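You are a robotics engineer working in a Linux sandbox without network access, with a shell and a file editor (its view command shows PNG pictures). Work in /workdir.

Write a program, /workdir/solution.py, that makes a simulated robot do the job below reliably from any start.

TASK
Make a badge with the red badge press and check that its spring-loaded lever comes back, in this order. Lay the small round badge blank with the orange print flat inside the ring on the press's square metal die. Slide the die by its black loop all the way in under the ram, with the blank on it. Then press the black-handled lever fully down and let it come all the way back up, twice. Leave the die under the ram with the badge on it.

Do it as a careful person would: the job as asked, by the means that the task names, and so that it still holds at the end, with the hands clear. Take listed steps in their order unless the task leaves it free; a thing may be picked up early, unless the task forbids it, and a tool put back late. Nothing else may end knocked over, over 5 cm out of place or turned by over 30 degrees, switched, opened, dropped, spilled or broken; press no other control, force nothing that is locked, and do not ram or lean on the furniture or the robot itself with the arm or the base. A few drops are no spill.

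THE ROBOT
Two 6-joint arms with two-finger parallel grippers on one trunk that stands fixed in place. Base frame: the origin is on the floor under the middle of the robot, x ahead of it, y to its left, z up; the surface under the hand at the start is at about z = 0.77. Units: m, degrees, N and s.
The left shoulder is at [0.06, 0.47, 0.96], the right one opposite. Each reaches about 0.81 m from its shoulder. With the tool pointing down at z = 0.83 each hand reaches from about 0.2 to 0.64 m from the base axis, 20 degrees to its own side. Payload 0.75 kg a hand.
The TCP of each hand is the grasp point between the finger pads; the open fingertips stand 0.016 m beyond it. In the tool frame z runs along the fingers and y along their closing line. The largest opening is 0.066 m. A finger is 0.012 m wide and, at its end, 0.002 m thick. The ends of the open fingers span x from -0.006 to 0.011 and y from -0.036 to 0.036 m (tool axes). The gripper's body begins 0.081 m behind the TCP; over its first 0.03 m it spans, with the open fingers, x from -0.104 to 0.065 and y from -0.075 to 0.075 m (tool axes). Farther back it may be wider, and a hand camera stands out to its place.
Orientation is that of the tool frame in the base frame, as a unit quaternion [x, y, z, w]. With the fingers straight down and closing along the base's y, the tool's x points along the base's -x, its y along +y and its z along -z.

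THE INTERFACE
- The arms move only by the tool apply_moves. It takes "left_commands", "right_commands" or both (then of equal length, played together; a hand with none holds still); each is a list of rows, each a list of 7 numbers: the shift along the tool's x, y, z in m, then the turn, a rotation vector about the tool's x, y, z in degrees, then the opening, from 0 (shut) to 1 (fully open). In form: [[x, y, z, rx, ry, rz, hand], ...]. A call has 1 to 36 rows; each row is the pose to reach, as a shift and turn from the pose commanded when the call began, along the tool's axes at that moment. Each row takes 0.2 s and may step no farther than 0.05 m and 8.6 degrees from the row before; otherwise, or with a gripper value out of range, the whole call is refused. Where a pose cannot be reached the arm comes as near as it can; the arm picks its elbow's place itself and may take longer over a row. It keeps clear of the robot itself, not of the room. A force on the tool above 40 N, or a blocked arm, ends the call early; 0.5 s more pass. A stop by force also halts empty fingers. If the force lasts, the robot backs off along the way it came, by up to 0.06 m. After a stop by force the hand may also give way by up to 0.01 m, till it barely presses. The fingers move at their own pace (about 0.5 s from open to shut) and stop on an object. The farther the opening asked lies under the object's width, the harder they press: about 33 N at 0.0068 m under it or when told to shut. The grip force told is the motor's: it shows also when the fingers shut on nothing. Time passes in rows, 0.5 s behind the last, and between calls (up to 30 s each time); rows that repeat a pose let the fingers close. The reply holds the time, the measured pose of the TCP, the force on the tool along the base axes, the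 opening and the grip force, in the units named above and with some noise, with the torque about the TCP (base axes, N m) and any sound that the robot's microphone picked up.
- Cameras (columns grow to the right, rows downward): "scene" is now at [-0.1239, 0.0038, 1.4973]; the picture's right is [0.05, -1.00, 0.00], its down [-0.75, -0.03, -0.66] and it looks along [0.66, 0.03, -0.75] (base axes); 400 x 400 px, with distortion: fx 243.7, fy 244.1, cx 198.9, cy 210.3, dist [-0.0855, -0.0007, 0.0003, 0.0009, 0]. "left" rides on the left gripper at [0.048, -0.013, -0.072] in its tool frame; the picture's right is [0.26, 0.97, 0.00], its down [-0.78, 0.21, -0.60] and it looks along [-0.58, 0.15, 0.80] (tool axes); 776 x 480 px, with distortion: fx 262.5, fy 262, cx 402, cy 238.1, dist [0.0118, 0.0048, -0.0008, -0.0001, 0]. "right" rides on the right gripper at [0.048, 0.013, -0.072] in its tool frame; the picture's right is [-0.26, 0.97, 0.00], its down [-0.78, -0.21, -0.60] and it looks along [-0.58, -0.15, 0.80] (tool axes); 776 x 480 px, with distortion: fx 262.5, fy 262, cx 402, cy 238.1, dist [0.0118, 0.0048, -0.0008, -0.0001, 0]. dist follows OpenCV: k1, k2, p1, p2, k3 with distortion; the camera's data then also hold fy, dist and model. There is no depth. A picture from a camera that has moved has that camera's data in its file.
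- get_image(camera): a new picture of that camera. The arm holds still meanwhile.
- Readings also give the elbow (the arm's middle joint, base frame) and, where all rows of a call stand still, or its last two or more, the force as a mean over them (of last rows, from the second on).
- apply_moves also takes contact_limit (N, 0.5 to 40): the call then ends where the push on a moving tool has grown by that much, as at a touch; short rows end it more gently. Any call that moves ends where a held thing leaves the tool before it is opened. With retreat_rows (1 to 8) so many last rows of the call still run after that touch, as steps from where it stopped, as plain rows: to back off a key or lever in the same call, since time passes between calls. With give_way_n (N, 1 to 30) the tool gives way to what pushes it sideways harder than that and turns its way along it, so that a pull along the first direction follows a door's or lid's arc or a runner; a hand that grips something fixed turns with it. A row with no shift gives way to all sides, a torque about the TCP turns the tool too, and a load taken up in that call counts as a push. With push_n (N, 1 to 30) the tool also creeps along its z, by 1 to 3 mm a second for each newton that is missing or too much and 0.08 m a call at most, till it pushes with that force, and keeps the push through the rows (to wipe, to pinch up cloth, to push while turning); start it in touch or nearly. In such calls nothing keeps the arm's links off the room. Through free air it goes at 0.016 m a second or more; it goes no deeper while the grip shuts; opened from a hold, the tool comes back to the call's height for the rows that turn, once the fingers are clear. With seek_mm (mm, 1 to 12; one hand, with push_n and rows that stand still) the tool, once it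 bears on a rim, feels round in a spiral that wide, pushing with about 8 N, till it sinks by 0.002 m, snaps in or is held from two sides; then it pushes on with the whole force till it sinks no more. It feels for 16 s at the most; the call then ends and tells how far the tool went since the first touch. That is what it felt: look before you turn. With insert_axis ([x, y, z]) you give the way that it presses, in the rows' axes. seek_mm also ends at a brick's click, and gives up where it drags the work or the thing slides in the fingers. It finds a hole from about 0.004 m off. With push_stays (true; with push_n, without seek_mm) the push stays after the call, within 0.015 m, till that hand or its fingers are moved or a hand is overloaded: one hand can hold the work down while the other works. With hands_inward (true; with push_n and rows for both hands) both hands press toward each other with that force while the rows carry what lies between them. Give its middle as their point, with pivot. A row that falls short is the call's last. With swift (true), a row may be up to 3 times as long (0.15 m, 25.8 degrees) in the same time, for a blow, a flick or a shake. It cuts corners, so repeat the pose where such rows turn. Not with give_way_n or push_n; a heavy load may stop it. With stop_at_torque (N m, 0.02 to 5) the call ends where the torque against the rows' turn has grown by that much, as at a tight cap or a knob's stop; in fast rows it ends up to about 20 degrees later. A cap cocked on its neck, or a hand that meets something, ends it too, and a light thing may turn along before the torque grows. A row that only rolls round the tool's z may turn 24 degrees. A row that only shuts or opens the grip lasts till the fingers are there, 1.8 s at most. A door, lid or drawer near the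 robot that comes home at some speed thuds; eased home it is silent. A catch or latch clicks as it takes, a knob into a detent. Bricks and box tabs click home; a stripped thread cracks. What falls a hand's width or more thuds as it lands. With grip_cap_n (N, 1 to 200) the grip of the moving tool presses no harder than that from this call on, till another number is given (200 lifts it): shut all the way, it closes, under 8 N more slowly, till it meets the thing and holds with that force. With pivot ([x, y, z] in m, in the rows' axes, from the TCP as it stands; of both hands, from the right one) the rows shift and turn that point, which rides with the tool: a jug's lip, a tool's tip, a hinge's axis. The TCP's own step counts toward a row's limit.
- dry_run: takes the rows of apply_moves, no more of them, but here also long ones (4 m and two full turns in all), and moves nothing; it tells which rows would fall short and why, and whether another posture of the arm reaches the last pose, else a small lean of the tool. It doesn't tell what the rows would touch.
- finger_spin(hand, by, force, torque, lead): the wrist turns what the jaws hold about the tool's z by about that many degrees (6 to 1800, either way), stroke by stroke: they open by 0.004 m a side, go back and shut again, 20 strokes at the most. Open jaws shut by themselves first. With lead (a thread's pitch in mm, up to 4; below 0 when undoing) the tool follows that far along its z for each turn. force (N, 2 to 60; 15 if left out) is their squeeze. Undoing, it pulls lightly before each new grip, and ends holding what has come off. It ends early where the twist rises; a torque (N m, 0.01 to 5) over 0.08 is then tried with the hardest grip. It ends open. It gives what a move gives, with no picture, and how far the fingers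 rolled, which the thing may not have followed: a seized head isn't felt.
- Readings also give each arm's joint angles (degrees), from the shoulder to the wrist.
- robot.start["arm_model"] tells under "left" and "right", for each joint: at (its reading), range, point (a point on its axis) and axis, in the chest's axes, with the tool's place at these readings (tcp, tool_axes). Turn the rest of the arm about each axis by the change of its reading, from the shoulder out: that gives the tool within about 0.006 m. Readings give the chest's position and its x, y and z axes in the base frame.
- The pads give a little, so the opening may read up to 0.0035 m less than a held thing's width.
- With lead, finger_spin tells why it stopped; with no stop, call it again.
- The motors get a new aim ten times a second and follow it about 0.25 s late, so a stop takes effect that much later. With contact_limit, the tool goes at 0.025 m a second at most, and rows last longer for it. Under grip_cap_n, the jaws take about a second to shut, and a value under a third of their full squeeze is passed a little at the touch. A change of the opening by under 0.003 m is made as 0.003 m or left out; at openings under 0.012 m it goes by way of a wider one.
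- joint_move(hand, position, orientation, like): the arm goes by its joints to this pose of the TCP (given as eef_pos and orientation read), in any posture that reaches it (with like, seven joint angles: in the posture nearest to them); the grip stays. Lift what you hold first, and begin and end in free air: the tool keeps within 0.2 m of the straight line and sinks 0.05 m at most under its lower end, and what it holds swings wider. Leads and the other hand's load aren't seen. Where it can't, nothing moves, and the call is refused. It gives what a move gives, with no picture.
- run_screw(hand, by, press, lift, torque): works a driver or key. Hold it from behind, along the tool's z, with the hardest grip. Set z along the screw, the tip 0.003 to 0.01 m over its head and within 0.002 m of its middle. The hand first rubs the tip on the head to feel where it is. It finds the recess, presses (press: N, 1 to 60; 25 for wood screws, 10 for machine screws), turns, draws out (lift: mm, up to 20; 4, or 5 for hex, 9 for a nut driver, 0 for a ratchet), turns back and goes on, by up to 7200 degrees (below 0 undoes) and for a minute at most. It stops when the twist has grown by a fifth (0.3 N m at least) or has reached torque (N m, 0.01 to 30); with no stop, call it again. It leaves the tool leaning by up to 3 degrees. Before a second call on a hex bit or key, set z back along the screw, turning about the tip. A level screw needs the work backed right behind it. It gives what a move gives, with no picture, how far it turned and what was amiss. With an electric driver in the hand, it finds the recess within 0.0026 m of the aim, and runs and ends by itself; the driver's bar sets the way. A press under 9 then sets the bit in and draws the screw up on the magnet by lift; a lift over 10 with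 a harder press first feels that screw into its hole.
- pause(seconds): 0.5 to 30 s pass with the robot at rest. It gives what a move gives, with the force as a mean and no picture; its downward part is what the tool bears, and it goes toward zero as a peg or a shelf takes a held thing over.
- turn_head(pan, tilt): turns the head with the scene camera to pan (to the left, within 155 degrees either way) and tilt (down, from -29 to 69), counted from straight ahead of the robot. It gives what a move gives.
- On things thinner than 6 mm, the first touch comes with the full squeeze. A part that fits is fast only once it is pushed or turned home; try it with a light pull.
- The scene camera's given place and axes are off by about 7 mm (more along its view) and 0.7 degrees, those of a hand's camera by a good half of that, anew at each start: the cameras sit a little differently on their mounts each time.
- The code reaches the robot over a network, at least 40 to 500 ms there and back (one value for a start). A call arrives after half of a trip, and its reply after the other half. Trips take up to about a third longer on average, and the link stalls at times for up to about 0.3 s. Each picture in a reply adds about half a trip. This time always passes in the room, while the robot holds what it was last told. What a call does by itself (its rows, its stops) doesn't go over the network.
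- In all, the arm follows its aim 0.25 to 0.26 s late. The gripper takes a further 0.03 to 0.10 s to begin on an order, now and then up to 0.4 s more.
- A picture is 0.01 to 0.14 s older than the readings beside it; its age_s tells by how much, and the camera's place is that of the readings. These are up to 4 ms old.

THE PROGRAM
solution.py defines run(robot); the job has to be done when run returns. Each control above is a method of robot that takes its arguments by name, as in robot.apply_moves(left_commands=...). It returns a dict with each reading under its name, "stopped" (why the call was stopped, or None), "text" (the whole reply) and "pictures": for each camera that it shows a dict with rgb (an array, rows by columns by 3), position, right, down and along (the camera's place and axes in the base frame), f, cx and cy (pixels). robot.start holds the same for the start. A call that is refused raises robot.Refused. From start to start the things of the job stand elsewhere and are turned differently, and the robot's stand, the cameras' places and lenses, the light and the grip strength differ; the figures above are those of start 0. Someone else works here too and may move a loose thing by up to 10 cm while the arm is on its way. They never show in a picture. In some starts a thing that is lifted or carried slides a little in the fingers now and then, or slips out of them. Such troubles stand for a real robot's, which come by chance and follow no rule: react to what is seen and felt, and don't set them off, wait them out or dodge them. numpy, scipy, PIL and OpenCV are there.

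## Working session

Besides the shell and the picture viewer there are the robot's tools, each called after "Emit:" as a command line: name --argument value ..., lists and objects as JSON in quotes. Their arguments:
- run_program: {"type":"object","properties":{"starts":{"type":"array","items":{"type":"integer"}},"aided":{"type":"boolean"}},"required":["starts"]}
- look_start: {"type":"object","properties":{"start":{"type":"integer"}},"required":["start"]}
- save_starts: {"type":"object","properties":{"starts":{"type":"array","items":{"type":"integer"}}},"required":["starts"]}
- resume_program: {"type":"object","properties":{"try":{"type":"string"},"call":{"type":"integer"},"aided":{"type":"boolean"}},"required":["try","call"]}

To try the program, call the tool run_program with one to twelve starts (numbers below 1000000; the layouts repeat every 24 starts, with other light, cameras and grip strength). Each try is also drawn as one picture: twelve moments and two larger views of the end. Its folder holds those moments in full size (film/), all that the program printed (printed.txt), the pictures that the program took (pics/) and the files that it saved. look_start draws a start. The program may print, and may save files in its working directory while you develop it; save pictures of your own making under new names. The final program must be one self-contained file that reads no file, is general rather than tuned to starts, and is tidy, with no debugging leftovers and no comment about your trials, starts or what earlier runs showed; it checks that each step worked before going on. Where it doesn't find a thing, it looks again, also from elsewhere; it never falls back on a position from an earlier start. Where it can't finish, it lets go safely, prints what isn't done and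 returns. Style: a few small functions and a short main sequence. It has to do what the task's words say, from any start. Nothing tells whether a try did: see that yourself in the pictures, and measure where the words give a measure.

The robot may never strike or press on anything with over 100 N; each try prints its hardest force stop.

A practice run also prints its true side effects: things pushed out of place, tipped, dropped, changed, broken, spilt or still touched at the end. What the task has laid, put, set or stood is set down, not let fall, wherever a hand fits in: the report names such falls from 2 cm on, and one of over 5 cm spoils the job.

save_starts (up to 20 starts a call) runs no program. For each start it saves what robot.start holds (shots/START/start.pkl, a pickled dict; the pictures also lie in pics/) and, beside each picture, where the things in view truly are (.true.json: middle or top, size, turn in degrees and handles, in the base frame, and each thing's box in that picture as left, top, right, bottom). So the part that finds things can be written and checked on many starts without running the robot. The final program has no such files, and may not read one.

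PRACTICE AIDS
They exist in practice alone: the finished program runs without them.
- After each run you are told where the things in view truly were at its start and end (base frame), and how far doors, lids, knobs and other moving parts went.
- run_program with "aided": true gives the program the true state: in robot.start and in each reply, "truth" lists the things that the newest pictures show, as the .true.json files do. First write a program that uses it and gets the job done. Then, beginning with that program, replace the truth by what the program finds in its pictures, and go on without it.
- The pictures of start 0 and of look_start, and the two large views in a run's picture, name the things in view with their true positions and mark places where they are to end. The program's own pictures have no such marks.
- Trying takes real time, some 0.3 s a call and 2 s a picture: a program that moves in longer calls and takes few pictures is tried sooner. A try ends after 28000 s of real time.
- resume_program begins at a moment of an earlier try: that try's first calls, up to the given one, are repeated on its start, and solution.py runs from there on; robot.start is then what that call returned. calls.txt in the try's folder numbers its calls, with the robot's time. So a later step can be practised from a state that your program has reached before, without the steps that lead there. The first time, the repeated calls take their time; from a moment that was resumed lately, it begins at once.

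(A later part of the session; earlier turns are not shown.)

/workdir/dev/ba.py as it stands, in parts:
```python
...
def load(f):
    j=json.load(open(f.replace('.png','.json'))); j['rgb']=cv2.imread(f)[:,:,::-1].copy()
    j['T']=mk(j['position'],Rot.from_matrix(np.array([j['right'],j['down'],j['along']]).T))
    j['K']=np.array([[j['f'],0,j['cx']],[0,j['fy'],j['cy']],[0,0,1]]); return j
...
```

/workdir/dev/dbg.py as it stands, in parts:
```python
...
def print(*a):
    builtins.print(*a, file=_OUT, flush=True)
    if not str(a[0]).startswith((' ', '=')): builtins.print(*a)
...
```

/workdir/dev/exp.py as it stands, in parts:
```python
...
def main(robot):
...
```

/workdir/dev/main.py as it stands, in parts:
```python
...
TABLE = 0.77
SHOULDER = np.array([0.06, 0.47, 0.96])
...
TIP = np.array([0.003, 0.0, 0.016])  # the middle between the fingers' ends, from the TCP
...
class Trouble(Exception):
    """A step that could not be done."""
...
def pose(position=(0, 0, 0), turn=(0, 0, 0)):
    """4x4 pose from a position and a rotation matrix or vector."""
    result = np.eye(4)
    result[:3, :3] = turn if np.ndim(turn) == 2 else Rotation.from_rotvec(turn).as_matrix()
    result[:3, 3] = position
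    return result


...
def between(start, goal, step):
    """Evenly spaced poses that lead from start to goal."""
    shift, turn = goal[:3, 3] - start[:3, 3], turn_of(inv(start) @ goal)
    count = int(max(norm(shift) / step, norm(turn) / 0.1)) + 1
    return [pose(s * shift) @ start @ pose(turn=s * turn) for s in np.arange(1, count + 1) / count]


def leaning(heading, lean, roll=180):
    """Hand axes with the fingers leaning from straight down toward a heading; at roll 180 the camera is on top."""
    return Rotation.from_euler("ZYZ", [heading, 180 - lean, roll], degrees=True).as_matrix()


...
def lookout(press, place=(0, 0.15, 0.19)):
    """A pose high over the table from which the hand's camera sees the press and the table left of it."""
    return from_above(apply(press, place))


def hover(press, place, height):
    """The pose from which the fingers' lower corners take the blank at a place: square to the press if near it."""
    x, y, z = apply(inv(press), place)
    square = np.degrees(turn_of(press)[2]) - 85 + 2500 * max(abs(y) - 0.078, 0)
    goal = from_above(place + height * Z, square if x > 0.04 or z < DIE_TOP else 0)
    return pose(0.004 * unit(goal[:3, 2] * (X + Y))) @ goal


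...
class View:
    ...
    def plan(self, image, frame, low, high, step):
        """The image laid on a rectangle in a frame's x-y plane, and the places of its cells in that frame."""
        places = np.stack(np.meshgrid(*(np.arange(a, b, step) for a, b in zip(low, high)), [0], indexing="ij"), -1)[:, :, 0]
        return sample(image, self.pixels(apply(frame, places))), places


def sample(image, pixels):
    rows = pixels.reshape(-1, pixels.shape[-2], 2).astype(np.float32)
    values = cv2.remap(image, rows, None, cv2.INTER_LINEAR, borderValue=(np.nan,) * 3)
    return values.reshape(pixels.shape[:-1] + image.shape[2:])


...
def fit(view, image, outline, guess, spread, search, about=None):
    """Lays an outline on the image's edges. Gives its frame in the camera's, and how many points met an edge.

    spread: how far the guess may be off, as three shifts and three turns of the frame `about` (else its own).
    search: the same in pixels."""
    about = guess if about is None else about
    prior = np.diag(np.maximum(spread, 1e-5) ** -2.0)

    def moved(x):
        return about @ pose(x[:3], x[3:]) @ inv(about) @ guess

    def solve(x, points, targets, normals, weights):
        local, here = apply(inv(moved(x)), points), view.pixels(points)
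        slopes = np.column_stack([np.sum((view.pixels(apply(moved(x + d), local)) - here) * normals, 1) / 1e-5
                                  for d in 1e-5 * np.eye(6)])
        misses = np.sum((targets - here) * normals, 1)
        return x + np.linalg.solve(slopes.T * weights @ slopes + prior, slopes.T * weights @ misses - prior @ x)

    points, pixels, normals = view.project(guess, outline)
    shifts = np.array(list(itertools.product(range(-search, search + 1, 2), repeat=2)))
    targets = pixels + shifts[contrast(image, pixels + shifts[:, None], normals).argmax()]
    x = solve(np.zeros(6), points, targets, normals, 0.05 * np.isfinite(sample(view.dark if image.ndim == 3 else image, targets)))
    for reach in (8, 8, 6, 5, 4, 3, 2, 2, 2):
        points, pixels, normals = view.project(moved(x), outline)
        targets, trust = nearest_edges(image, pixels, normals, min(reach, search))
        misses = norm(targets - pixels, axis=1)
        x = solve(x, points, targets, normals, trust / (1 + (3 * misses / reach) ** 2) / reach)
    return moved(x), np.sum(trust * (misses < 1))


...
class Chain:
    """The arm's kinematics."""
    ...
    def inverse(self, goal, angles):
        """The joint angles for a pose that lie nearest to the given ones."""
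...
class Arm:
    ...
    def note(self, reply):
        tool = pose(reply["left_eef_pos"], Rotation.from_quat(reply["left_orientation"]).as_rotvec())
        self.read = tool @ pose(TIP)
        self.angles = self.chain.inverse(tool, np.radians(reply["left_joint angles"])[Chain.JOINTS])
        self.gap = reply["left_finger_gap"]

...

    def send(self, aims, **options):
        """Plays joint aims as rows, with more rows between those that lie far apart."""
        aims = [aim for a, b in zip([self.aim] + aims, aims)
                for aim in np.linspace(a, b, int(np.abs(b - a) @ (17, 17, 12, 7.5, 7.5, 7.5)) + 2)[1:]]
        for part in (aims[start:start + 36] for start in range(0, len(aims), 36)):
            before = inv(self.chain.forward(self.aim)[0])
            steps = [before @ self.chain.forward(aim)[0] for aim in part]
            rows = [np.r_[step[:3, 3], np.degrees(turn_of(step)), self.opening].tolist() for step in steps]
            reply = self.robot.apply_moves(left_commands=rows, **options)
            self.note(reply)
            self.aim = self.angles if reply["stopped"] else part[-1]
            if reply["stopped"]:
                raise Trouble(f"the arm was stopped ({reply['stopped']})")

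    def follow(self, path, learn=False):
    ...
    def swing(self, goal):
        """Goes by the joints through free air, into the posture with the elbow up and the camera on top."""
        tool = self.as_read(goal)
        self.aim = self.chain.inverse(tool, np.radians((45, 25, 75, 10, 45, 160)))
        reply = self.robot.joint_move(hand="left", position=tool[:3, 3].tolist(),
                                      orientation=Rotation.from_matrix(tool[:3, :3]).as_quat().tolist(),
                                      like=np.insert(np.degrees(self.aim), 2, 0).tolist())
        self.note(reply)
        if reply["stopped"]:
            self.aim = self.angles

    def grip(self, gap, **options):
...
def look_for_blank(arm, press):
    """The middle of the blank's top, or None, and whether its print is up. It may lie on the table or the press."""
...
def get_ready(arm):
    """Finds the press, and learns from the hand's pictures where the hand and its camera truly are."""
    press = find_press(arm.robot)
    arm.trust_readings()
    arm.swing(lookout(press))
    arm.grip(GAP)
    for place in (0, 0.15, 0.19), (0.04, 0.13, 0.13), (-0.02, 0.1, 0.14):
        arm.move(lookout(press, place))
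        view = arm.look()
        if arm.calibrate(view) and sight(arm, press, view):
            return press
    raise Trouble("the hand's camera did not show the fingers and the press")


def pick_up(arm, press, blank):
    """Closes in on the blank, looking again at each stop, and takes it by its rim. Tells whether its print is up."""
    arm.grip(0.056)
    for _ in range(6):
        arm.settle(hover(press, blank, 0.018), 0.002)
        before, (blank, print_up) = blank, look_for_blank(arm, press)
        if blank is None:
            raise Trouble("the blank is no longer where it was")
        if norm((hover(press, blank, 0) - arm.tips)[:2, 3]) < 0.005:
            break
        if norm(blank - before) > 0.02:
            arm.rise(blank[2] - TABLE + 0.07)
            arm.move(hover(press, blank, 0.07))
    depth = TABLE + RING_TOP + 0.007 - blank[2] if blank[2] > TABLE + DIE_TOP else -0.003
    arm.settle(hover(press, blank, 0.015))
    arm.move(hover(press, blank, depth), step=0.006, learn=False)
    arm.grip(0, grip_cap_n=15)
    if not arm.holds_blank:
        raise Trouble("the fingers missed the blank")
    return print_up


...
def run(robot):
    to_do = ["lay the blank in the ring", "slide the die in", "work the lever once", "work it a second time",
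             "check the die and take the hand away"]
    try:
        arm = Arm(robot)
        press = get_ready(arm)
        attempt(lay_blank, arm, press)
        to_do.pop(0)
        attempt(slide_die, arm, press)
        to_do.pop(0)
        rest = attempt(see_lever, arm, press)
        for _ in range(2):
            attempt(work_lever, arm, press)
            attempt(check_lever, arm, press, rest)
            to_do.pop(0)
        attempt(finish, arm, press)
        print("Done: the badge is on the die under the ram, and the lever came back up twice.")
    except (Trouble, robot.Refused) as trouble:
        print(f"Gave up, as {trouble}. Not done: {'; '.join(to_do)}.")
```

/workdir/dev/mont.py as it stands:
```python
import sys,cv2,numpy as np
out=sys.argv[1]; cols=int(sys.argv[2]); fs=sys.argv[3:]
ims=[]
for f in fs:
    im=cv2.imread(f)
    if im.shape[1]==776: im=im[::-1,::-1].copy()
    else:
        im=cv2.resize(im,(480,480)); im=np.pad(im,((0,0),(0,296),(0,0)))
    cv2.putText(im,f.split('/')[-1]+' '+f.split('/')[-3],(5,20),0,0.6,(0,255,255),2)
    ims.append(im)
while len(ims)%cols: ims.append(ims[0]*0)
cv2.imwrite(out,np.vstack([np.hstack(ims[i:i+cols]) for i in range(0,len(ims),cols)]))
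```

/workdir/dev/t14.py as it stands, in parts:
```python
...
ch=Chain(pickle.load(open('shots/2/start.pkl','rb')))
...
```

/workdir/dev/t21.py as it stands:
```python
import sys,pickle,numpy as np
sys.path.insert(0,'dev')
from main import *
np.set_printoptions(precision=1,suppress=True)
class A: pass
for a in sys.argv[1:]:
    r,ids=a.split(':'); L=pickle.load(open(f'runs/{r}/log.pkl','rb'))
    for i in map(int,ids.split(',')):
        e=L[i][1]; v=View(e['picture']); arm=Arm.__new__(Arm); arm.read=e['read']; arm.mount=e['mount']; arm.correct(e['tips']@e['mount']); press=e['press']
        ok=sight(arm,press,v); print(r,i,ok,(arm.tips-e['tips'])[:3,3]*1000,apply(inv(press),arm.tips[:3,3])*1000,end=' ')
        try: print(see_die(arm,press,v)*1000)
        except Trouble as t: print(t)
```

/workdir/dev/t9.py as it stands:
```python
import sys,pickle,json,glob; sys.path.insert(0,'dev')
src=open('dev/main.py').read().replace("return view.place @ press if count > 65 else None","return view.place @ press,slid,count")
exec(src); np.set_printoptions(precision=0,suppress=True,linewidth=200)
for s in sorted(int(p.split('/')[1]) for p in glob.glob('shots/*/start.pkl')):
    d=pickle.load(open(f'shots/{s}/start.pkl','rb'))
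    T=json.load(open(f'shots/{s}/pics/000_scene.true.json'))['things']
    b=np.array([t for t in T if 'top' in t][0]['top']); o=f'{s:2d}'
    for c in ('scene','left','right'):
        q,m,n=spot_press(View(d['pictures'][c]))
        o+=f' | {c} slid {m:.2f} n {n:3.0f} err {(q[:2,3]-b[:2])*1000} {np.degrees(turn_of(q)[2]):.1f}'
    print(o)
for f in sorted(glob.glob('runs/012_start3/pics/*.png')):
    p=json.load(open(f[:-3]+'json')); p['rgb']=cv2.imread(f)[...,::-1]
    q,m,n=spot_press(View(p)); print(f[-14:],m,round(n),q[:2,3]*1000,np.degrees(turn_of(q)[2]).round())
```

```bash
cd /workdir; cat > dev/t24.py <<'EOF'
import glob,re,numpy as np
for f in sorted(glob.glob('runs/*/debug.txt')):
    P=[]; die=None
    for l in open(f):
        m=re.search(r'tips \[([^\]]*)\] gap ([\d.]+).*TRUE die \[([^\]]*)\].*blank \[([^\]]+)\] tilt (\S+)',l)
        if not m: continue
        tips,gap,d,b=np.array(m[1].split(),float),float(m[2]),np.array(m[3].split(),float),np.array(m[4].split(),float)
        if die is None: die=d
        P.append((tips,gap,b))
    for (t0,g0,b0),(t1,g1,b1) in zip(P,P[1:]):
        if np.linalg.norm(b1-b0)>12 and min(g0,g1)>45 and b0[2]<8:
            w0,w1=b0[:2]+die,b1[:2]+die
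            print(f[5:-10],'from',b0,'to',b1,'by',round(np.linalg.norm(b1-b0)),'shoulder dist',round(np.linalg.norm(w0-(60,470))),round(np.linalg.norm(w1-(60,470))),'tips',t0,t1)
EOF
python dev/t24.py; ls runs | wc -l; cat runs/*/printed.txt runs/*/debug.txt 2>/dev/null | grep -o 'lever [0-9.]*' | awk '$2>56.3' | sort | uniq -c
```

```text
014_start6 from [ 55. 231.   3.] to [ 70. 139.   3.] by 93 shoulder dist 568 625 tips [ 59.6 230.2  80.7] [ 57.7 229.5  29.1]
015_start12 from [ 96. 191.   4.] to [ 75. 283.   4.] by 94 shoulder dist 578 520 tips [101.7 185.   73.7] [ 98.5 190.5  26.1]
016_start4 from [116. 127.   4.] to [129. 220.   4.] by 94 shoulder dist 602 575 tips [125.1 119.3  57.2] [126.7 119.   58.5]
016_start6 from [ 84. 241.   4.] to [ 78. 265.   4.] by 25 shoulder dist 590 576 tips [ -0.3 290.1 192.3] [ 96.4 237.4  61.2]
016_start6 from [ 78. 265.   4.] to [ 67. 318.   4.] by 54 shoulder dist 576 548 tips [ 96.4 237.4  61.2] [ 96.9 236.9  61.7]
017_start15 from [ 69. 269.   4.] to [ 69. 337.   4.] by 68 shoulder dist 519 497 tips [ 72.6 269.1  81.2] [ 71.  266.   20.3]
017_start18 from [ 78. 227.   4.] to [-21. 217.   4.] by 100 shoulder dist 545 464 tips [ 80.9 229.   89.8] [ 77.9 226.6  22.2]
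018_start1003 from [140. 167.   4.] to [ 53. 186.   4.] by 89 shoulder dist 672 586 tips [146.9 166.7  64.2] [143.7 165.2  23.9]
018_start1011 from [124. 197.   4.] to [188. 148.   4.] by 81 shoulder dist 600 679 tips [126.5 196.9  79. ] [128.5 197.2  79.9]
62
      1 lever 56.4
      1 lever 57
```

```bash
cd /workdir; cat dev/t14.py | head -40; cat > dev/t25.py <<'EOF'
import sys,glob,json,pickle,numpy as np
sys.path.insert(0,'dev')
from main import *
rng=np.random.default_rng(0); bad=tot=0
for s in range(24):
    st=pickle.load(open(f'shots/{s}/start.pkl','rb')); ch=Chain(st)
    T=json.load(open(glob.glob(f'shots/{s}/pics/*scene*.true.json')[0])); T=T if isinstance(T,list) else T.get('things',T)
    b=np.array([t for t in T if t['name']=='badge blank'][0]['centre']); die=np.array([t for t in T if 'top' in t][0]['top']); press=pose((*die[:2],TABLE))
    n=0
    for a in np.arange(24)*np.pi/12:
        p=b+0.087*np.array([np.cos(a),np.sin(a),0])+0.003*Z
        if abs(p[1]-die[1])<0.075: continue
        tot+=1
        try:
            q=ch.inverse(lookout(press)@pose(-TIP),np.radians((45,25,75,10,45,160)))
            for g in between(lookout(press),hover(press,p,0.07),0.02)+between(hover(press,p,0.07),hover(press,p,-0.003),0.02): q=ch.inverse(g@pose(-TIP),q)
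        except Trouble: n+=1; far=norm((p-SHOULDER)[:2])
    bad+=n; print(s,b[:2],round(norm((b-SHOULDER)[:2]),3),n)
print(bad,tot)
EOF
python dev/t25.py
```

```text
import sys,pickle,numpy as np
sys.path.insert(0,'dev')
from main import *
np.set_printoptions(precision=0,suppress=True,linewidth=200)
ch=Chain(pickle.load(open('shots/2/start.pkl','rb')))
def go(goals):
    q=ch.inverse(goals[0]@pose(-TIP),np.radians((45,25,75,10,45,160))); Q=[q]
    for a,b in zip(goals,goals[1:]):
        for T in between(a,b,0.01): q=ch.inverse(T@pose(-TIP),q); Q.append(q)
    Q=np.degrees(Q); return f'{Q.min(0)} {Q.max(0)} step {np.abs(np.diff(Q,axis=0)).max():.0f}'
for px in (0.47,0.52):
  for py in (-0.05,0,0.05):
    P=pose((px,py,TABLE)); r=lambda h,l,ro:P@pose((0.06,0.2,h),leaning(-70,l,ro))
    print(px,py,'flip',go([from_above(apply(P,(0.06,0.2,0.02))),r(0.04,40,180),r(0.04,40,270),r(0.045,55,360),r(0.045,70,360),r(0.09,55,360),r(0.11,40,270),r(0.13,40,180),lookout(P)]))
    print('      looks',go([lookout(P,p) for p in [(0,0.15,0.19),(0,0.29,0.19),(-0.02,0.04,0.11),(0.1,0.2,0.15),(-0.08,0.22,0.15),(0.04,0.13,0.13),(0,0,0.05),(0,0.11,0.02),(0,0.35,0.007)]]))
    print('      loop',go([from_above(apply(P,(0,0,0.08))),at_loop(P,0,0.06),at_loop(P,0),at_loop(P,0.102),at_loop(P,0.1,0.03)]))
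0 [0.634 0.186] 0.64 0
1 [0.589 0.192] 0.598 0
2 [0.518 0.092] 0.594 0
3 [0.594 0.197] 0.6 0
4 [0.585 0.172] 0.604 0
5 [0.581 0.231] 0.573 0
6 [0.604 0.241] 0.59 0
7 [0.615 0.105] 0.664 5
8 [0.501 0.136] 0.553 0
9 [0.537 0.283] 0.512 0
10 [0.492 0.187] 0.516 0
11 [0.657 0.237] 0.641 0
12 [0.566 0.191] 0.578 0
13 [0.544 0.244] 0.534 0
14 [0.541 0.24 ] 0.533 0
15 [0.539 0.269] 0.519 0
16 [0.578 0.092] 0.641 0
17 [0.527 0.265] 0.51 0
18 [0.548 0.227] 0.545 0
19 [0.66  0.167] 0.672 6
20 [0.613 0.238] 0.6 0
21 [0.553 0.185] 0.569 0
22 [0.666 0.209] 0.66 4
23 [0.537 0.242] 0.529 0
15 532
```

```bash
cd /workdir; python - <<'EOF'
p='dev/main.py'; s=open(p).read()
def rep(a,b):
    global s
    assert s.count(a)==1,(a,s.count(a)); s=s.replace(a,b)
rep('''    def send(self, aims, **options):
''','''    def order(self, control, aim, **arguments):
        """Calls a control that takes the joints toward an aim, and notes where the arm got to."""
        try:
            reply = control(**arguments)
        except self.robot.Refused as refusal:
            raise Trouble(f"a move was refused ({refusal})") from None
        self.note(reply)
        self.aim = self.angles if reply["stopped"] else aim
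        if reply["stopped"]:
            raise Trouble(f"the arm was stopped ({reply['stopped']})")

    def send(self, aims, **options):
''')
rep('''            reply = self.robot.apply_moves(left_commands=rows, **options)
            self.note(reply)
            self.aim = self.angles if reply["stopped"] else part[-1]
            if reply["stopped"]:
                raise Trouble(f"the arm was stopped ({reply['stopped']})")
''','''            self.order(self.robot.apply_moves, part[-1], left_commands=rows, **options)
''')
rep('''        self.aim = self.chain.inverse(tool, np.radians((45, 25, 75, 10, 45, 160)))
        reply = self.robot.joint_move(hand="left", position=tool[:3, 3].tolist(),
                                      orientation=Rotation.from_matrix(tool[:3, :3]).as_quat().tolist(),
                                      like=np.insert(np.degrees(self.aim), 2, 0).tolist())
        self.note(reply)
        if reply["stopped"]:
            self.aim = self.angles
''','''        aim = self.chain.inverse(tool, np.radians((45, 25, 75, 10, 45, 160)))
        self.order(self.robot.joint_move, aim, hand="left", position=tool[:3, 3].tolist(),
                   orientation=Rotation.from_matrix(tool[:3, :3]).as_quat().tolist(),
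                   like=np.insert(np.degrees(aim), 2, 0).tolist())
''')
rep('''    arm.swing(lookout(press))
''','''    with suppress(Trouble):  # the moves below go the rest of the way
        arm.swing(lookout(press))
''')
rep('''        places = np.stack(np.meshgrid(*(np.arange(a, b, step) for a, b in zip(low, high)), [0], indexing="ij"), -1)[:, :, 0]
''','''        xs, ys = (np.arange(a, b, step) for a, b in zip(low, high))
        places = xs[:, None, None] * X + ys[:, None] * Y
''')
rep('''    x = solve(np.zeros(6), points, targets, normals, 0.05 * np.isfinite(sample(view.dark if image.ndim == 3 else image, targets)))
''','''    shown = np.isfinite(sample(np.atleast_3d(image)[..., 0], targets))
    x = solve(np.zeros(6), points, targets, normals, 0.05 * shown)
''')
rep('''        before, (blank, print_up) = blank, look_for_blank(arm, press)
''','''        before = blank
        blank, print_up = look_for_blank(arm, press)
''')
rep('''    except (Trouble, robot.Refused) as trouble:
''','''    except (Trouble, robot.Refused) as trouble:
''')
open(p,'w').write(s)
EOF
awk 'length>120{print FILENAME": "FNR": "length}' dev/main.py; python -m pyflakes dev/main.py 2>&1 | head; wc -l dev/main.py; python dev/t9.py 2>&1 | tail -8; python dev/t21.py 017_start21:17,21 017_start17:12; grep -l 'swing\|joint_move' runs/018*/calls.txt | wc -l; grep -h joint_move runs/018*/calls.txt | cut -c1-200 | head -3
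```

```text
python3.13: No module named pyflakes
785 dev/main.py
s/131_left.png 0.095 37 [445.  31.] -11.0
s/136_left.png 0.095 68 [461.  16.] -9.0
/169_scene.png 0.095 169 [460.  30.] -8.0
s/170_left.png 0.095 37 [445.  48.] -16.0
/171_right.png 0 23 [454.  34.] -17.0
/173_scene.png 0.095 162 [457.  28.] -8.0
/175_scene.png 0.095 148 [467.  34.] -8.0
/177_scene.png 0.095 170 [461.  32.] -8.0
017_start21 17 True [-3.1  2.5 -0.4] [ 46.4  73.3 101.5] [93.9  0.5  1.2]
017_start21 21 True [-14.7   1.  -17.9] [36.6 70.8 83.8] [93.4  0.2  0.3]
017_start17 12 False [0. 0. 0.] [-41.   -5.2  28.7] [21.1  0.7  1.1]
12
2 3.2 s joint_move
2 2.7 s joint_move
2 2.9 s joint_move
```

```bash
cd /workdir; cat dev/x_flip.py; cat dev/main.py dev/dbg.py dev/x_flip.py > solution.py; python -c "import solution"; rm -f debug.txt
```

```text
_pick = pick_up; FIRST = [True]
def pick_up(*a):
    r = _pick(*a)
    if FIRST: FIRST.pop(); return False
    return r
_slide = slide_die
def slide_die(*a): raise Robot_done()
class Robot_done(BaseException): pass
_run2 = run
def run(robot):
    try: _run2(robot)
    except Robot_done: pass
```

Emit:
run_program --starts '[5,1013,1014]' --aided true

```text
start 5: the program ran to its end; ended at 229 s after 101 calls; force stops 0; side effects: badge press die was not taken as far as it goes; picture: runs/019_start5/film.png
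truly, at the start (base frame, m): badge blank middle [0.581, 0.231, 0.774], turned 12.0 degrees; badge die top [0.47, 0.05, 0.806], turned -90.0 degrees; badge die middle [0.464, 0.05, 0.798], slid to 0.0 (shut 0.0, open 0.095); badge press lever middle [0.559, 0.05, 0.955], turned to -0.0 degrees (shut 0.0, open 60.0); taper candle middle [0.633, -0.355, 1.103], turned 90.0 degrees; taper candle middle [0.73, -0.34, 1.148], turned 90.0 degrees
truly, at the end (base frame, m): badge blank middle [0.47, 0.05, 0.811], turned -9.0 degrees; badge die top [0.47, 0.05, 0.806], turned -90.0 degrees; badge die middle [0.464, 0.05, 0.798], slid to 0.0 (shut 0.0, open 0.095); badge press lever middle [0.559, 0.05, 0.955], turned to -0.0 degrees (shut 0.0, open 60.0); badge press middle [0.525, 0.05, 0.832], turned -90.0 degrees; taper candle middle [0.633, -0.355, 1.103], turned 90.0 degrees; taper candle middle [0.73, -0.34, 1.148], turned 90.0 degrees
truly, parts that move: badge die slides from 0 (shut) to 95 (open) mm: 0 at the start, 0 to 0 on the way, 0 at the end; badge press lever turns from 0 (shut) to 60 (open) degrees: -0 at the start, -0 to -0 on the way, -0 at the end
lay_blank: the blank had to be turned over first
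lay_blank: the blank had to be turned over first

start 1013: the program ran to its end; ended at 305 s after 126 calls; force stops 0; side effects: badge press die was not taken as far as it goes; picture: runs/019_start1013/film.png
truly, at the start (base frame, m): badge blank middle [0.581, 0.231, 0.774], turned 12.0 degrees; badge die top [0.47, 0.05, 0.806], turned -90.0 degrees; badge die middle [0.464, 0.05, 0.798], slid to 0.0 (shut 0.0, open 0.095); badge press lever middle [0.559, 0.05, 0.955], turned to -0.0 degrees (shut 0.0, open 60.0); taper candle middle [0.633, -0.355, 1.103], turned 90.0 degrees; taper candle middle [0.73, -0.34, 1.148], turned 90.0 degrees
truly, at the end (base frame, m): badge blank middle [0.471, 0.049, 0.811], turned -17.0 degrees; badge die top [0.47, 0.05, 0.806], turned -90.0 degrees; badge die middle [0.464, 0.05, 0.798], slid to 0.0 (shut 0.0, open 0.095); badge press lever middle [0.559, 0.05, 0.955], turned to -0.0 degrees (shut 0.0, open 60.0); badge press middle [0.525, 0.05, 0.832], turned -90.0 degrees; taper candle middle [0.633, -0.355, 1.103], turned 90.0 degrees; taper candle middle [0.73, -0.34, 1.148], turned 90.0 degrees
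truly, parts that move: badge die slides from 0 (shut) to 95 (open) mm: 0 at the start, 0 to 0 on the way, 0 at the end; badge press lever turns from 0 (shut) to 60 (open) degrees: -0 at the start, -0 to -0 on the way, -0 at the end
lay_blank: the blank had to be turned over first
lay_blank: the blank had to be turned over first
lay_blank: the arm was stopped (stopped in row 8 (left hand): the held thing left the tool; the commanded pose is now the measured one)

start 1014: the program ran to its end; ended at 197 s after 83 calls; force stops 0; side effects: badge press die was not taken as far as it goes; picture: runs/019_start1014/film.png
truly, at the start (base frame, m): badge blank middle [0.604, 0.241, 0.774], turned 3.0 degrees; badge die top [0.52, 0.0, 0.806], turned -90.0 degrees; badge die middle [0.514, 0.0, 0.798], slid to 0.0 (shut 0.0, open 0.095); badge press lever middle [0.609, 0.0, 0.955], turned to -0.0 degrees (shut 0.0, open 60.0)
truly, at the end (base frame, m): badge blank middle [0.519, 0.002, 0.811], turned -24.0 degrees; badge die top [0.52, 0.0, 0.806], turned -90.0 degrees; badge die middle [0.514, 0.0, 0.798], slid to 0.0 (shut 0.0, open 0.095); badge press lever middle [0.609, 0.0, 0.955], turned to -0.0 degrees (shut 0.0, open 60.0); badge press middle [0.575, 0.0, 0.832], turned -90.0 degrees
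truly, parts that move: badge die slides from 0 (shut) to 95 (open) mm: 0 at the start, 0 to 0 on the way, 0 at the end; badge press lever turns from 0 (shut) to 60 (open) degrees: -0 at the start, -0 to -0 on the way, -0 at the end
lay_blank: the blank had to be turned over first
lay_blank: the blank had to be turned over first
```

```bash
cd /workdir; grep -l 'lever 57\|lever 56.4' runs/*/printed.txt runs/*/debug.txt; grep -h -B3 -A2 'lever 57\|lever 56.4' runs/*/printed.txt runs/*/debug.txt | cut -c1-220 | head -30; python - <<'EOF'
import json,glob
T=json.load(open(glob.glob('/workdir/shots/0/pics/*scene*.true.json')[0]))
for t in (T if isinstance(T,list) else T.get('things',[])):
    if 'badge' in t['name']: print(t)
EOF
ls runs/018_start1010/film; cat runs/018_start1010/calls.txt | sed -n 45,62p
```

```text
runs/006_start8/printed.txt
runs/010_start3/debug.txt
[ 28.2   21.59  91.61 100.16  41.43 121.47]
top {'slid': 0.095, 'lever': -0.0, 'blank': array([96., -2., 42.]), 'tilt': 0} tips [ 93.74 -27.17 289.89] F [-19.0, 14.2, -1.3] gap 0.0115 0.1 dq [-0.3   0.2   0.95 -0.64  0.52 -0.07]
[ 34.91  37.15  65.17  88.77  34.21 138.31]
lever 57 {'slid': 0.095, 'lever': 5.1, 'blank': array([96., -2., 42.]), 'tilt': 0} tips [ 77.83 -24.85 278.41] F [20.9, -13.3, -0.5] gap 0.0118 0.1 dq [-0.66  2.6  -0.3  -0.17  0.35  0.56]
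lever 45 {'slid': 0.095, 'lever': 16.0, 'blank': array([96., -2., 42.]), 'tilt': 0} tips [ 42.64 -25.44 256.66] F [20.3, -13.4, -1.7] gap 0.0115 0.1 dq [-0.62  2.47 -0.22  0.49 -0.54  0.06]
lever 30 {'slid': 0.095, 'lever': 29.4, 'blank': array([96., -2., 42.]), 'tilt': 0} tips [  6.36 -25.24 220.74] F [18.8, -10.9, -2.3] gap 0.0115 0.1 dq [-0.66  2.07 -0.22  0.19  0.25  0.54]
--
  hand_angle [] -1.2
   t 167 tips [-18.1 -35.3  75.5] gap 66.0 F [-6.  7. 35.] TRUE slid 94.7 lever 56.3 blank [94.7  1.  41. ] tilt 0 
  hand_angle [] -1.4
   t 168 tips [-15.9 -37.5  76.6] gap 66.0 F [-3.  5. 38.] TRUE slid 94.7 lever 56.4 blank [94.7  1.  41. ] tilt 0 
  hand_angle [] -1.3
  hand_angle [] -1.3
{'name': 'badge blank', 'centre': [0.634, 0.186, 0.774], 'size': [0.038, 0.038, 0.007], 'yaw': -56.0, 'tilt': 0, 'foot_top_z': [0.77, 0.777], 'box': [159, 186, 167, 193]}
{'name': 'badge die', 'top': [0.47, 0.0, 0.806], 'size': [0.044, 0.044], 'yaw': -90.0}
{'name': 'badge die', 'centre': [0.464, 0.0, 0.798], 'handles': [[0.407, 0.0, 0.798]], 'moves': 'slides', 'axis': [1.0, 0.0, 0.0], 'now': 0.0, 'shut_open': [0.0, 0.095], 'box': [195, 208, 214, 231]}
{'name': 'badge press lever', 'centre': [0.559, 0.0, 0.955], 'handles': [[0.527, 0.0, 1.031]], 'moves': 'turns', 'axis': [0.0, -1.0, 0.0], 'pivot': [0.625, 0.0, 0.88], 'now': -0.0, 'shut_open': [0.0, 60.0], 'box': [201, 148, 211, 187]}
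00_0s.png
01_5s.png
02_19s.png
03_40s.png
04_52s.png
05_63s.png
06_77s.png
07_97s.png
08_117s.png
09_152s.png
10_168s.png
11_182s.png
45 70.1 s apply_moves
46 73.2 s apply_moves
47 76.5 s apply_moves
48 76.7 s get_image
49 78.5 s apply_moves
50 86.4 s apply_moves
51 91.0 s apply_moves
52 91.2 s get_image
53 97.5 s apply_moves
54 105.2 s apply_moves
55 106.0 s apply_moves
56 107.1 s apply_moves
57 108.2 s apply_moves
58 109.4 s apply_moves
59 117.3 s apply_moves
60 118.7 s apply_moves
61 119.8 s apply_moves
62 125.2 s apply_moves
```

View /workdir/runs/018_start1010/film.png

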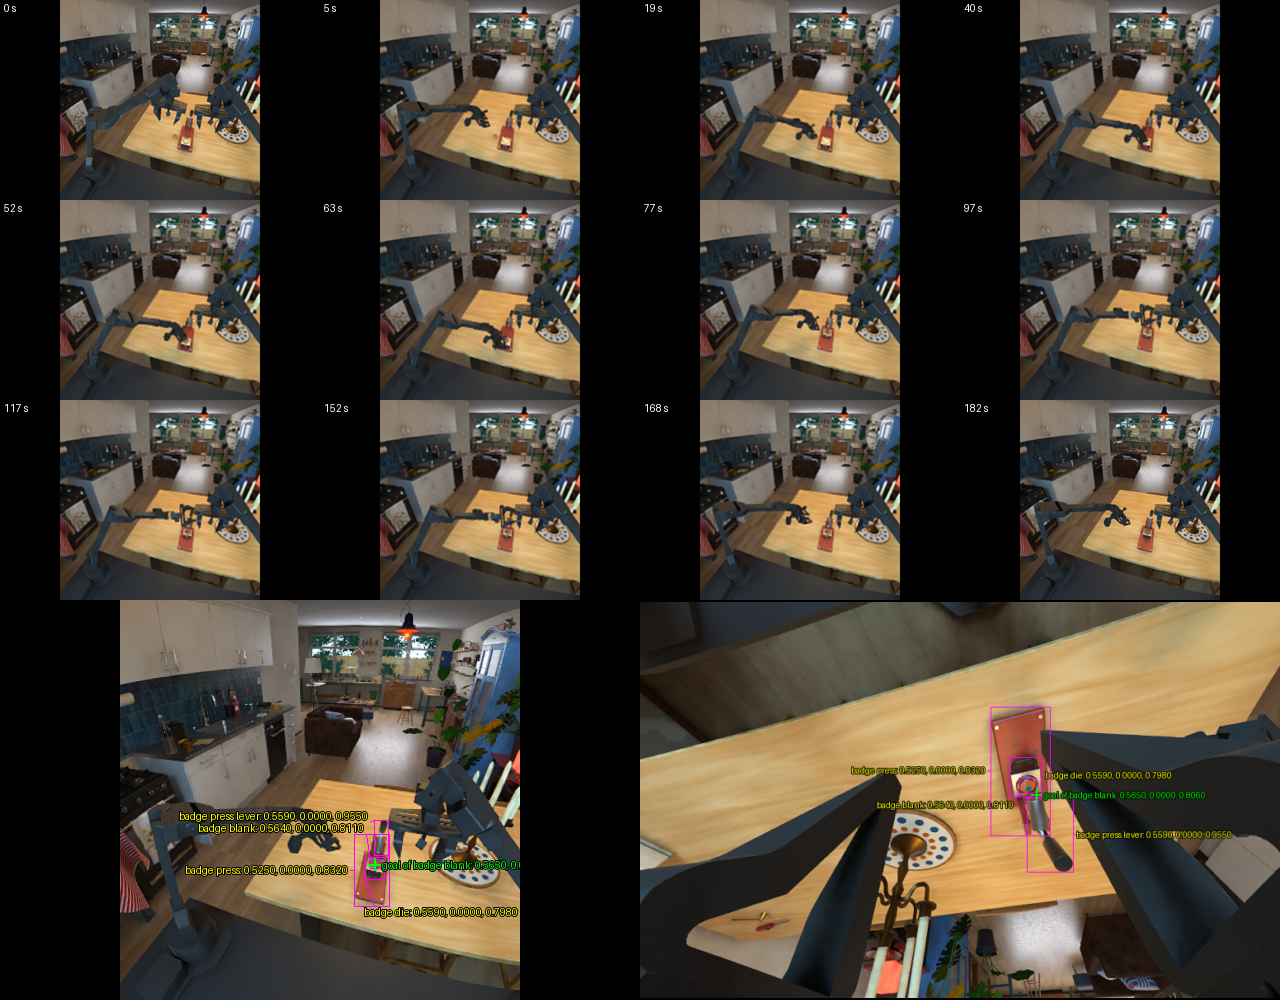

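```bash
cd /workdir; cat dev/main.py > solution.py; cat >> solution.py <<'EOF'


def run(robot):
    for pos, head, lean in (((0.42, -0.25, 0.95), 60, 60), ((0.50, -0.16, 0.87), 70, 75)):
        r = robot.joint_move(hand="right", position=list(pos), orientation=Rotation.from_matrix(leaning(head, lean)).as_quat().tolist())
        r = robot.get_image(camera="right")
        print([(t["name"], t.get("now")) for t in r["truth"] if "badge" in t["name"]], r["left_ft_force"])
    robot.get_image(camera="left")
EOF
```

```text
(no output)
```

Emit:
resume_program --try "018_start1010" --call 57 --aided true

```text
start 1010: the program crashed; ended at 111 s after 2 calls; force stops 0; side effects: badge press lever is still touched; picture: runs/020_start1010/film.png
truly, at the start (base frame, m): badge blank middle [0.518, 0.092, 0.774], turned 12.0 degrees; badge die top [0.47, 0.0, 0.806], turned -90.0 degrees; badge die middle [0.464, 0.0, 0.798], slid to 0.0 (shut 0.0, open 0.095); badge press lever middle [0.559, 0.0, 0.955], turned to -0.0 degrees (shut 0.0, open 60.0)
truly, at the end (base frame, m): badge blank middle [0.565, 0.0, 0.811], turned 3.0 degrees; badge die top [0.566, 0.0, 0.806], turned -90.0 degrees; badge die middle [0.56, 0.0, 0.798], slid to 0.095 (shut 0.0, open 0.095); badge press lever middle [0.526, 0.0, 0.867], turned to 56.2 degrees (shut 0.0, open 60.0); badge press middle [0.526, 0.0, 0.832], turned -90.0 degrees; taper candle middle [0.633, -0.405, 1.103], turned 90.0 degrees; taper candle middle [0.715, -0.293, 1.103], turned 90.0 degrees; candelabra middle [0.73, -0.39, 0.925], turned 90.0 degrees; tiled trivet middle [0.73, -0.39, 0.776], turned 90.0 degrees; taper candle middle [0.73, -0.39, 1.148], turned 90.0 degrees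; taper candle middle [0.744, -0.487, 1.103], turned 90.0 degrees
truly, parts that move: badge die slides from 0 (shut) to 95 (open) mm: 0 at the start, 0 to 95 on the way, 95 at the end; badge press lever turns from 0 (shut) to 60 (open) degrees: -0 at the start, -0 to 56.2 on the way, 56.2 at the end
Traceback (most recent call last):
  File "solution.py", line 792, in run
    print([(t["name"], t.get("now")) for t in r["truth"] if "badge" in t["name"]], r["left_ft_force"])
                                                                                   ~^^^^^^^^^^^^^^^^^
KeyError: 'left_ft_force'
```

```bash
cd /workdir; sed -i 's/, r\["left_ft_force"\])/)/' solution.py
```

```text
(no output)
```

Emit:
resume_program --try "018_start1010" --call 57 --aided true

```text
start 1010: the program ran to its end; ended at 113 s after 5 calls; force stops 0; side effects: badge press lever is still touched; picture: runs/021_start1010/film.png
truly, at the start (base frame, m): badge blank middle [0.518, 0.092, 0.774], turned 12.0 degrees; badge die top [0.47, 0.0, 0.806], turned -90.0 degrees; badge die middle [0.464, 0.0, 0.798], slid to 0.0 (shut 0.0, open 0.095); badge press lever middle [0.559, 0.0, 0.955], turned to -0.0 degrees (shut 0.0, open 60.0)
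truly, at the end (base frame, m): badge blank middle [0.565, 0.0, 0.811], turned 3.0 degrees; badge die top [0.566, 0.0, 0.806], turned -90.0 degrees; badge die middle [0.56, 0.0, 0.798], slid to 0.095 (shut 0.0, open 0.095); badge press lever middle [0.526, 0.0, 0.867], turned to 56.2 degrees (shut 0.0, open 60.0); badge press middle [0.526, 0.0, 0.832], turned -90.0 degrees; candelabra middle [0.73, -0.39, 0.925], turned 90.0 degrees; tiled trivet middle [0.73, -0.39, 0.776], turned 90.0 degrees; taper candle middle [0.715, -0.293, 1.103], turned 90.0 degrees; taper candle middle [0.633, -0.405, 1.103], turned 90.0 degrees; taper candle middle [0.73, -0.39, 1.148], turned 90.0 degrees
truly, parts that move: badge die slides from 0 (shut) to 95 (open) mm: 0 at the start, 0 to 95 on the way, 95 at the end; badge press lever turns from 0 (shut) to 60 (open) degrees: -0 at the start, -0 to 56.2 on the way, 56.2 at the end
[('badge blank', None), ('badge die', None), ('badge die', 0.095), ('badge press lever', 56.2), ('badge press', None)]
[('badge blank', None), ('badge die', None), ('badge die', 0.095), ('badge press lever', 56.2), ('badge press', None)]
```

```bash
cd /workdir; cp dev/main.py solution.py; d=$(ls -d runs/02*_start1010 | tail -1); ls $d/pics | tail; python dev/mont.py dev/m.png 2 $(ls $d/pics/*.png | tail -3)
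```

```text
076_right.json
076_right.png
079_right.json
079_right.png
080_left.json
080_left.png
```

View /workdir/dev/m.png

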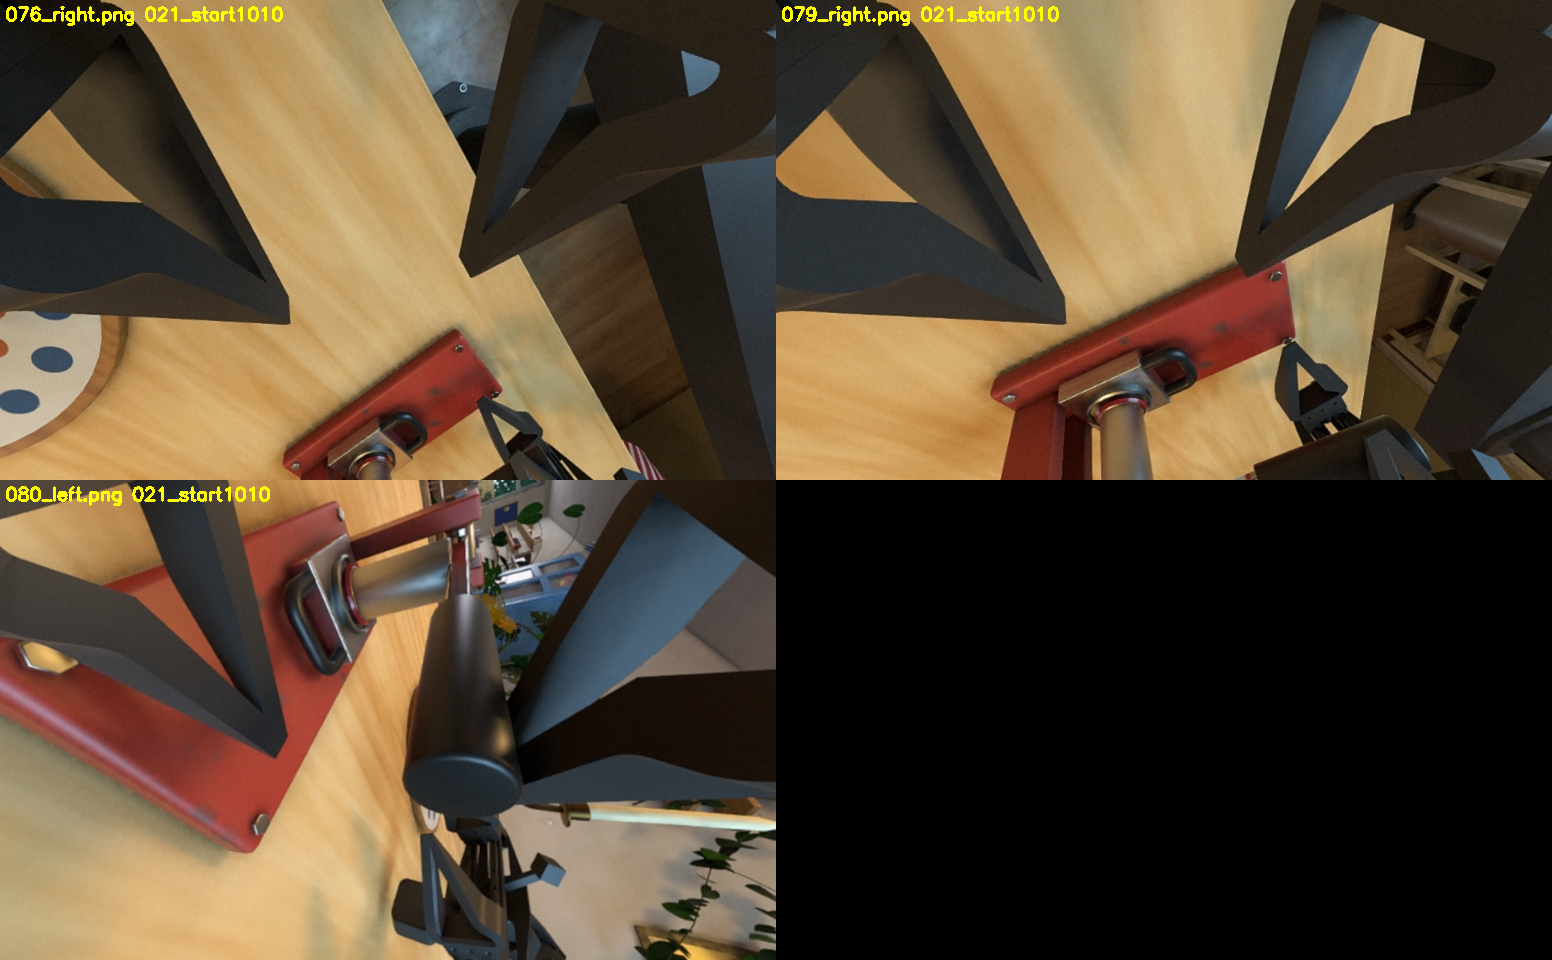

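```bash
cd /workdir; cmp dev/main.py solution.py && python - <<'EOF'
import ast,re
s=open('solution.py').read(); t=ast.parse(s)
names=[n.name for n in ast.walk(t) if isinstance(n,(ast.FunctionDef,ast.ClassDef))]+[x.id for n in t.body if isinstance(n,ast.Assign) for x in ast.walk(n.targets[0]) if isinstance(x,ast.Name)]
print('unused:',[n for n in names if len(re.findall(r'\b'+n+r'\b',s))<2])
print([l for l in s.splitlines() if re.search('truth|pickle|open\\(|debug|print\\(',l)])
EOF
sed -n 335,470p solution.py
```

```text
unused: ['run']
['            print(f"{step.__name__}: {trouble}")', '        print("Done: the badge is on the die under the ram, and the lever came back up twice.")', '        print(f"Gave up, as {trouble}. Not done: {\'; \'.join(to_do)}.")']
            angles = angles + step * min(1, 0.3 / np.abs(step).max())
        raise Trouble("a place is out of reach")


class Arm:
    """Takes the left fingertips to true poses, allowing for joint friction and for what the readings get wrong."""

    def __init__(self, robot):
        self.robot, self.chain = robot, Chain(robot.start)
        # How far each joint has to be aimed ahead of its goal, while its angle falls and while it rises.
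        self.lead = np.radians([[-0.2, -2.2, -0.55, -0.25, -0.4, -0.2], [0.2, -0.35, 0.0, 0.1, 0.25, 0.25]])
        self.opening, self.mount = 1.0, None
        self.trust_readings()
        self.note(robot.start)
        self.aim = self.angles

    def trust_readings(self):
        self.turn_error, self.shift_error = np.eye(4), np.zeros(3)

    def note(self, reply):
        tool = pose(reply["left_eef_pos"], Rotation.from_quat(reply["left_orientation"]).as_rotvec())
        self.read = tool @ pose(TIP)
        self.angles = self.chain.inverse(tool, np.radians(reply["left_joint angles"])[Chain.JOINTS])
        self.gap = reply["left_finger_gap"]

    @property
    def holds_blank(self):
        return self.opening == 0 and abs(self.gap - 2 * BLANK_RADIUS) < 0.005

    @property
    def tips(self):
        """The true pose of the middle between the fingers' ends."""
        return pose(self.read[:3, 3] + self.shift_error, (self.turn_error @ self.read)[:3, :3])

    @property
    def camera(self):
        return self.tips @ self.mount

    def correct(self, camera):
        """Takes in where the hand's camera truly is."""
        tips = camera @ inv(self.mount)
        self.turn_error = pose(turn=tips[:3, :3] @ self.read[:3, :3].T)
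        self.shift_error = tips[:3, 3] - self.read[:3, 3]

    def as_read(self, tips):
        """The TCP's reading when the fingertips are truly at that pose."""
        return pose(tips[:3, 3] - self.shift_error, (inv(self.turn_error) @ tips)[:3, :3]) @ pose(-TIP)

    def order(self, control, aim, **arguments):
        """Calls a control that takes the joints toward an aim, and notes where the arm got to."""
        try:
            reply = control(**arguments)
        except self.robot.Refused as refusal:
            raise Trouble(f"a move was refused ({refusal})") from None
        self.note(reply)
        self.aim = self.angles if reply["stopped"] else aim
        if reply["stopped"]:
            raise Trouble(f"the arm was stopped ({reply['stopped']})")

    def send(self, aims, **options):
        """Plays joint aims as rows, with more rows between those that lie far apart."""
        aims = [aim for a, b in zip([self.aim] + aims, aims)
                for aim in np.linspace(a, b, int(np.abs(b - a) @ (17, 17, 12, 7.5, 7.5, 7.5)) + 2)[1:]]
        for part in (aims[start:start + 36] for start in range(0, len(aims), 36)):
            before = inv(self.chain.forward(self.aim)[0])
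            steps = [before @ self.chain.forward(aim)[0] for aim in part]
            rows = [np.r_[step[:3, 3], np.degrees(turn_of(step)), self.opening].tolist() for step in steps]
            self.order(self.robot.apply_moves, part[-1], left_commands=rows, **options)

    def follow(self, path, learn=False):
        """Goes along close poses. What is left of the way at the end of a free move teaches the joints' lead."""
        aims, first, angles, turned = [self.aim], self.angles, self.angles, self.angles
        rising, joints, least = np.zeros(6, int), range(6), np.radians(0.08)
        for tips in path:
            angles = self.chain.inverse(self.as_read(tips), angles)
            going = np.abs(angles - turned) > least
            rising, turned = np.where(going, angles > turned, rising), np.where(going, angles, turned)
            aims.append(np.where(going, angles + self.lead[rising, joints], aims[-1]))
        self.send(aims[1:])
        if learn:
            left = np.clip((angles - self.angles) / 2, -0.005, 0.005)
            self.lead[rising, joints] += left * (np.abs(angles - first) > least)

    def move(self, *goals, step=0.02, learn=True):
        """Goes through poses in straight lines."""
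        self.follow([tips for leg in zip((self.tips,) + goals, goals) for tips in between(*leg, step)], learn)

    def settle(self, goal, within=0.0015):
        for _ in range(6):
            if norm(goal[:3, 3] - self.tips[:3, 3]) > within:
                self.move(goal, step=0.01)

    def rise(self, height):
        """Goes straight up, if need be, to that height over the table."""
        if self.tips[2, 3] < TABLE + height - 0.005:
            self.move(pose((TABLE + height - self.tips[2, 3]) * Z) @ self.tips, step=0.01, learn=False)

    def swing(self, goal):
        """Goes by the joints through free air, into the posture with the elbow up and the camera on top."""
        tool = self.as_read(goal)
        aim = self.chain.inverse(tool, np.radians((45, 25, 75, 10, 45, 160)))
        self.order(self.robot.joint_move, aim, hand="left", position=tool[:3, 3].tolist(),
                   orientation=Rotation.from_matrix(tool[:3, :3]).as_quat().tolist(),
                   like=np.insert(np.degrees(aim), 2, 0).tolist())

    def grip(self, gap, **options):
        self.opening = gap / GAP
        self.send([self.aim] * (2 if gap else 4), **options)

    def look(self):
        return take_view(self.robot, "left")

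    def calibrate(self, view):
        """Finds how the camera sits on the hand, from the open fingers in its picture. False if they don't show."""
        given = inv(view.place) @ self.read @ pose(-TIP)
        fits = [fit(view, view.dark, finger_outline(), pose(depth * Z) @ given,
                    (0.005, 0.005, 0.008, 0.004, 0.004, 0.004), 36, np.eye(4)) for depth in (-0.008, 0, 0.008)]
        tool, count = max(fits, key=lambda item: item[1])
        self.mount = inv(tool @ pose(TIP))
        return count > 50


# Finding things

def take_view(robot, camera):
    return View(robot.get_image(camera=camera)["pictures"][camera])


def far_views(robot):
    """Pictures from each camera, then from the head turned other ways."""
    for camera in ("scene", "left", "right"):
        yield take_view(robot, camera)
    for pan in (30, -30, 0):
        robot.turn_head(pan=pan, tilt=50)
        yield take_view(robot, "scene")
```

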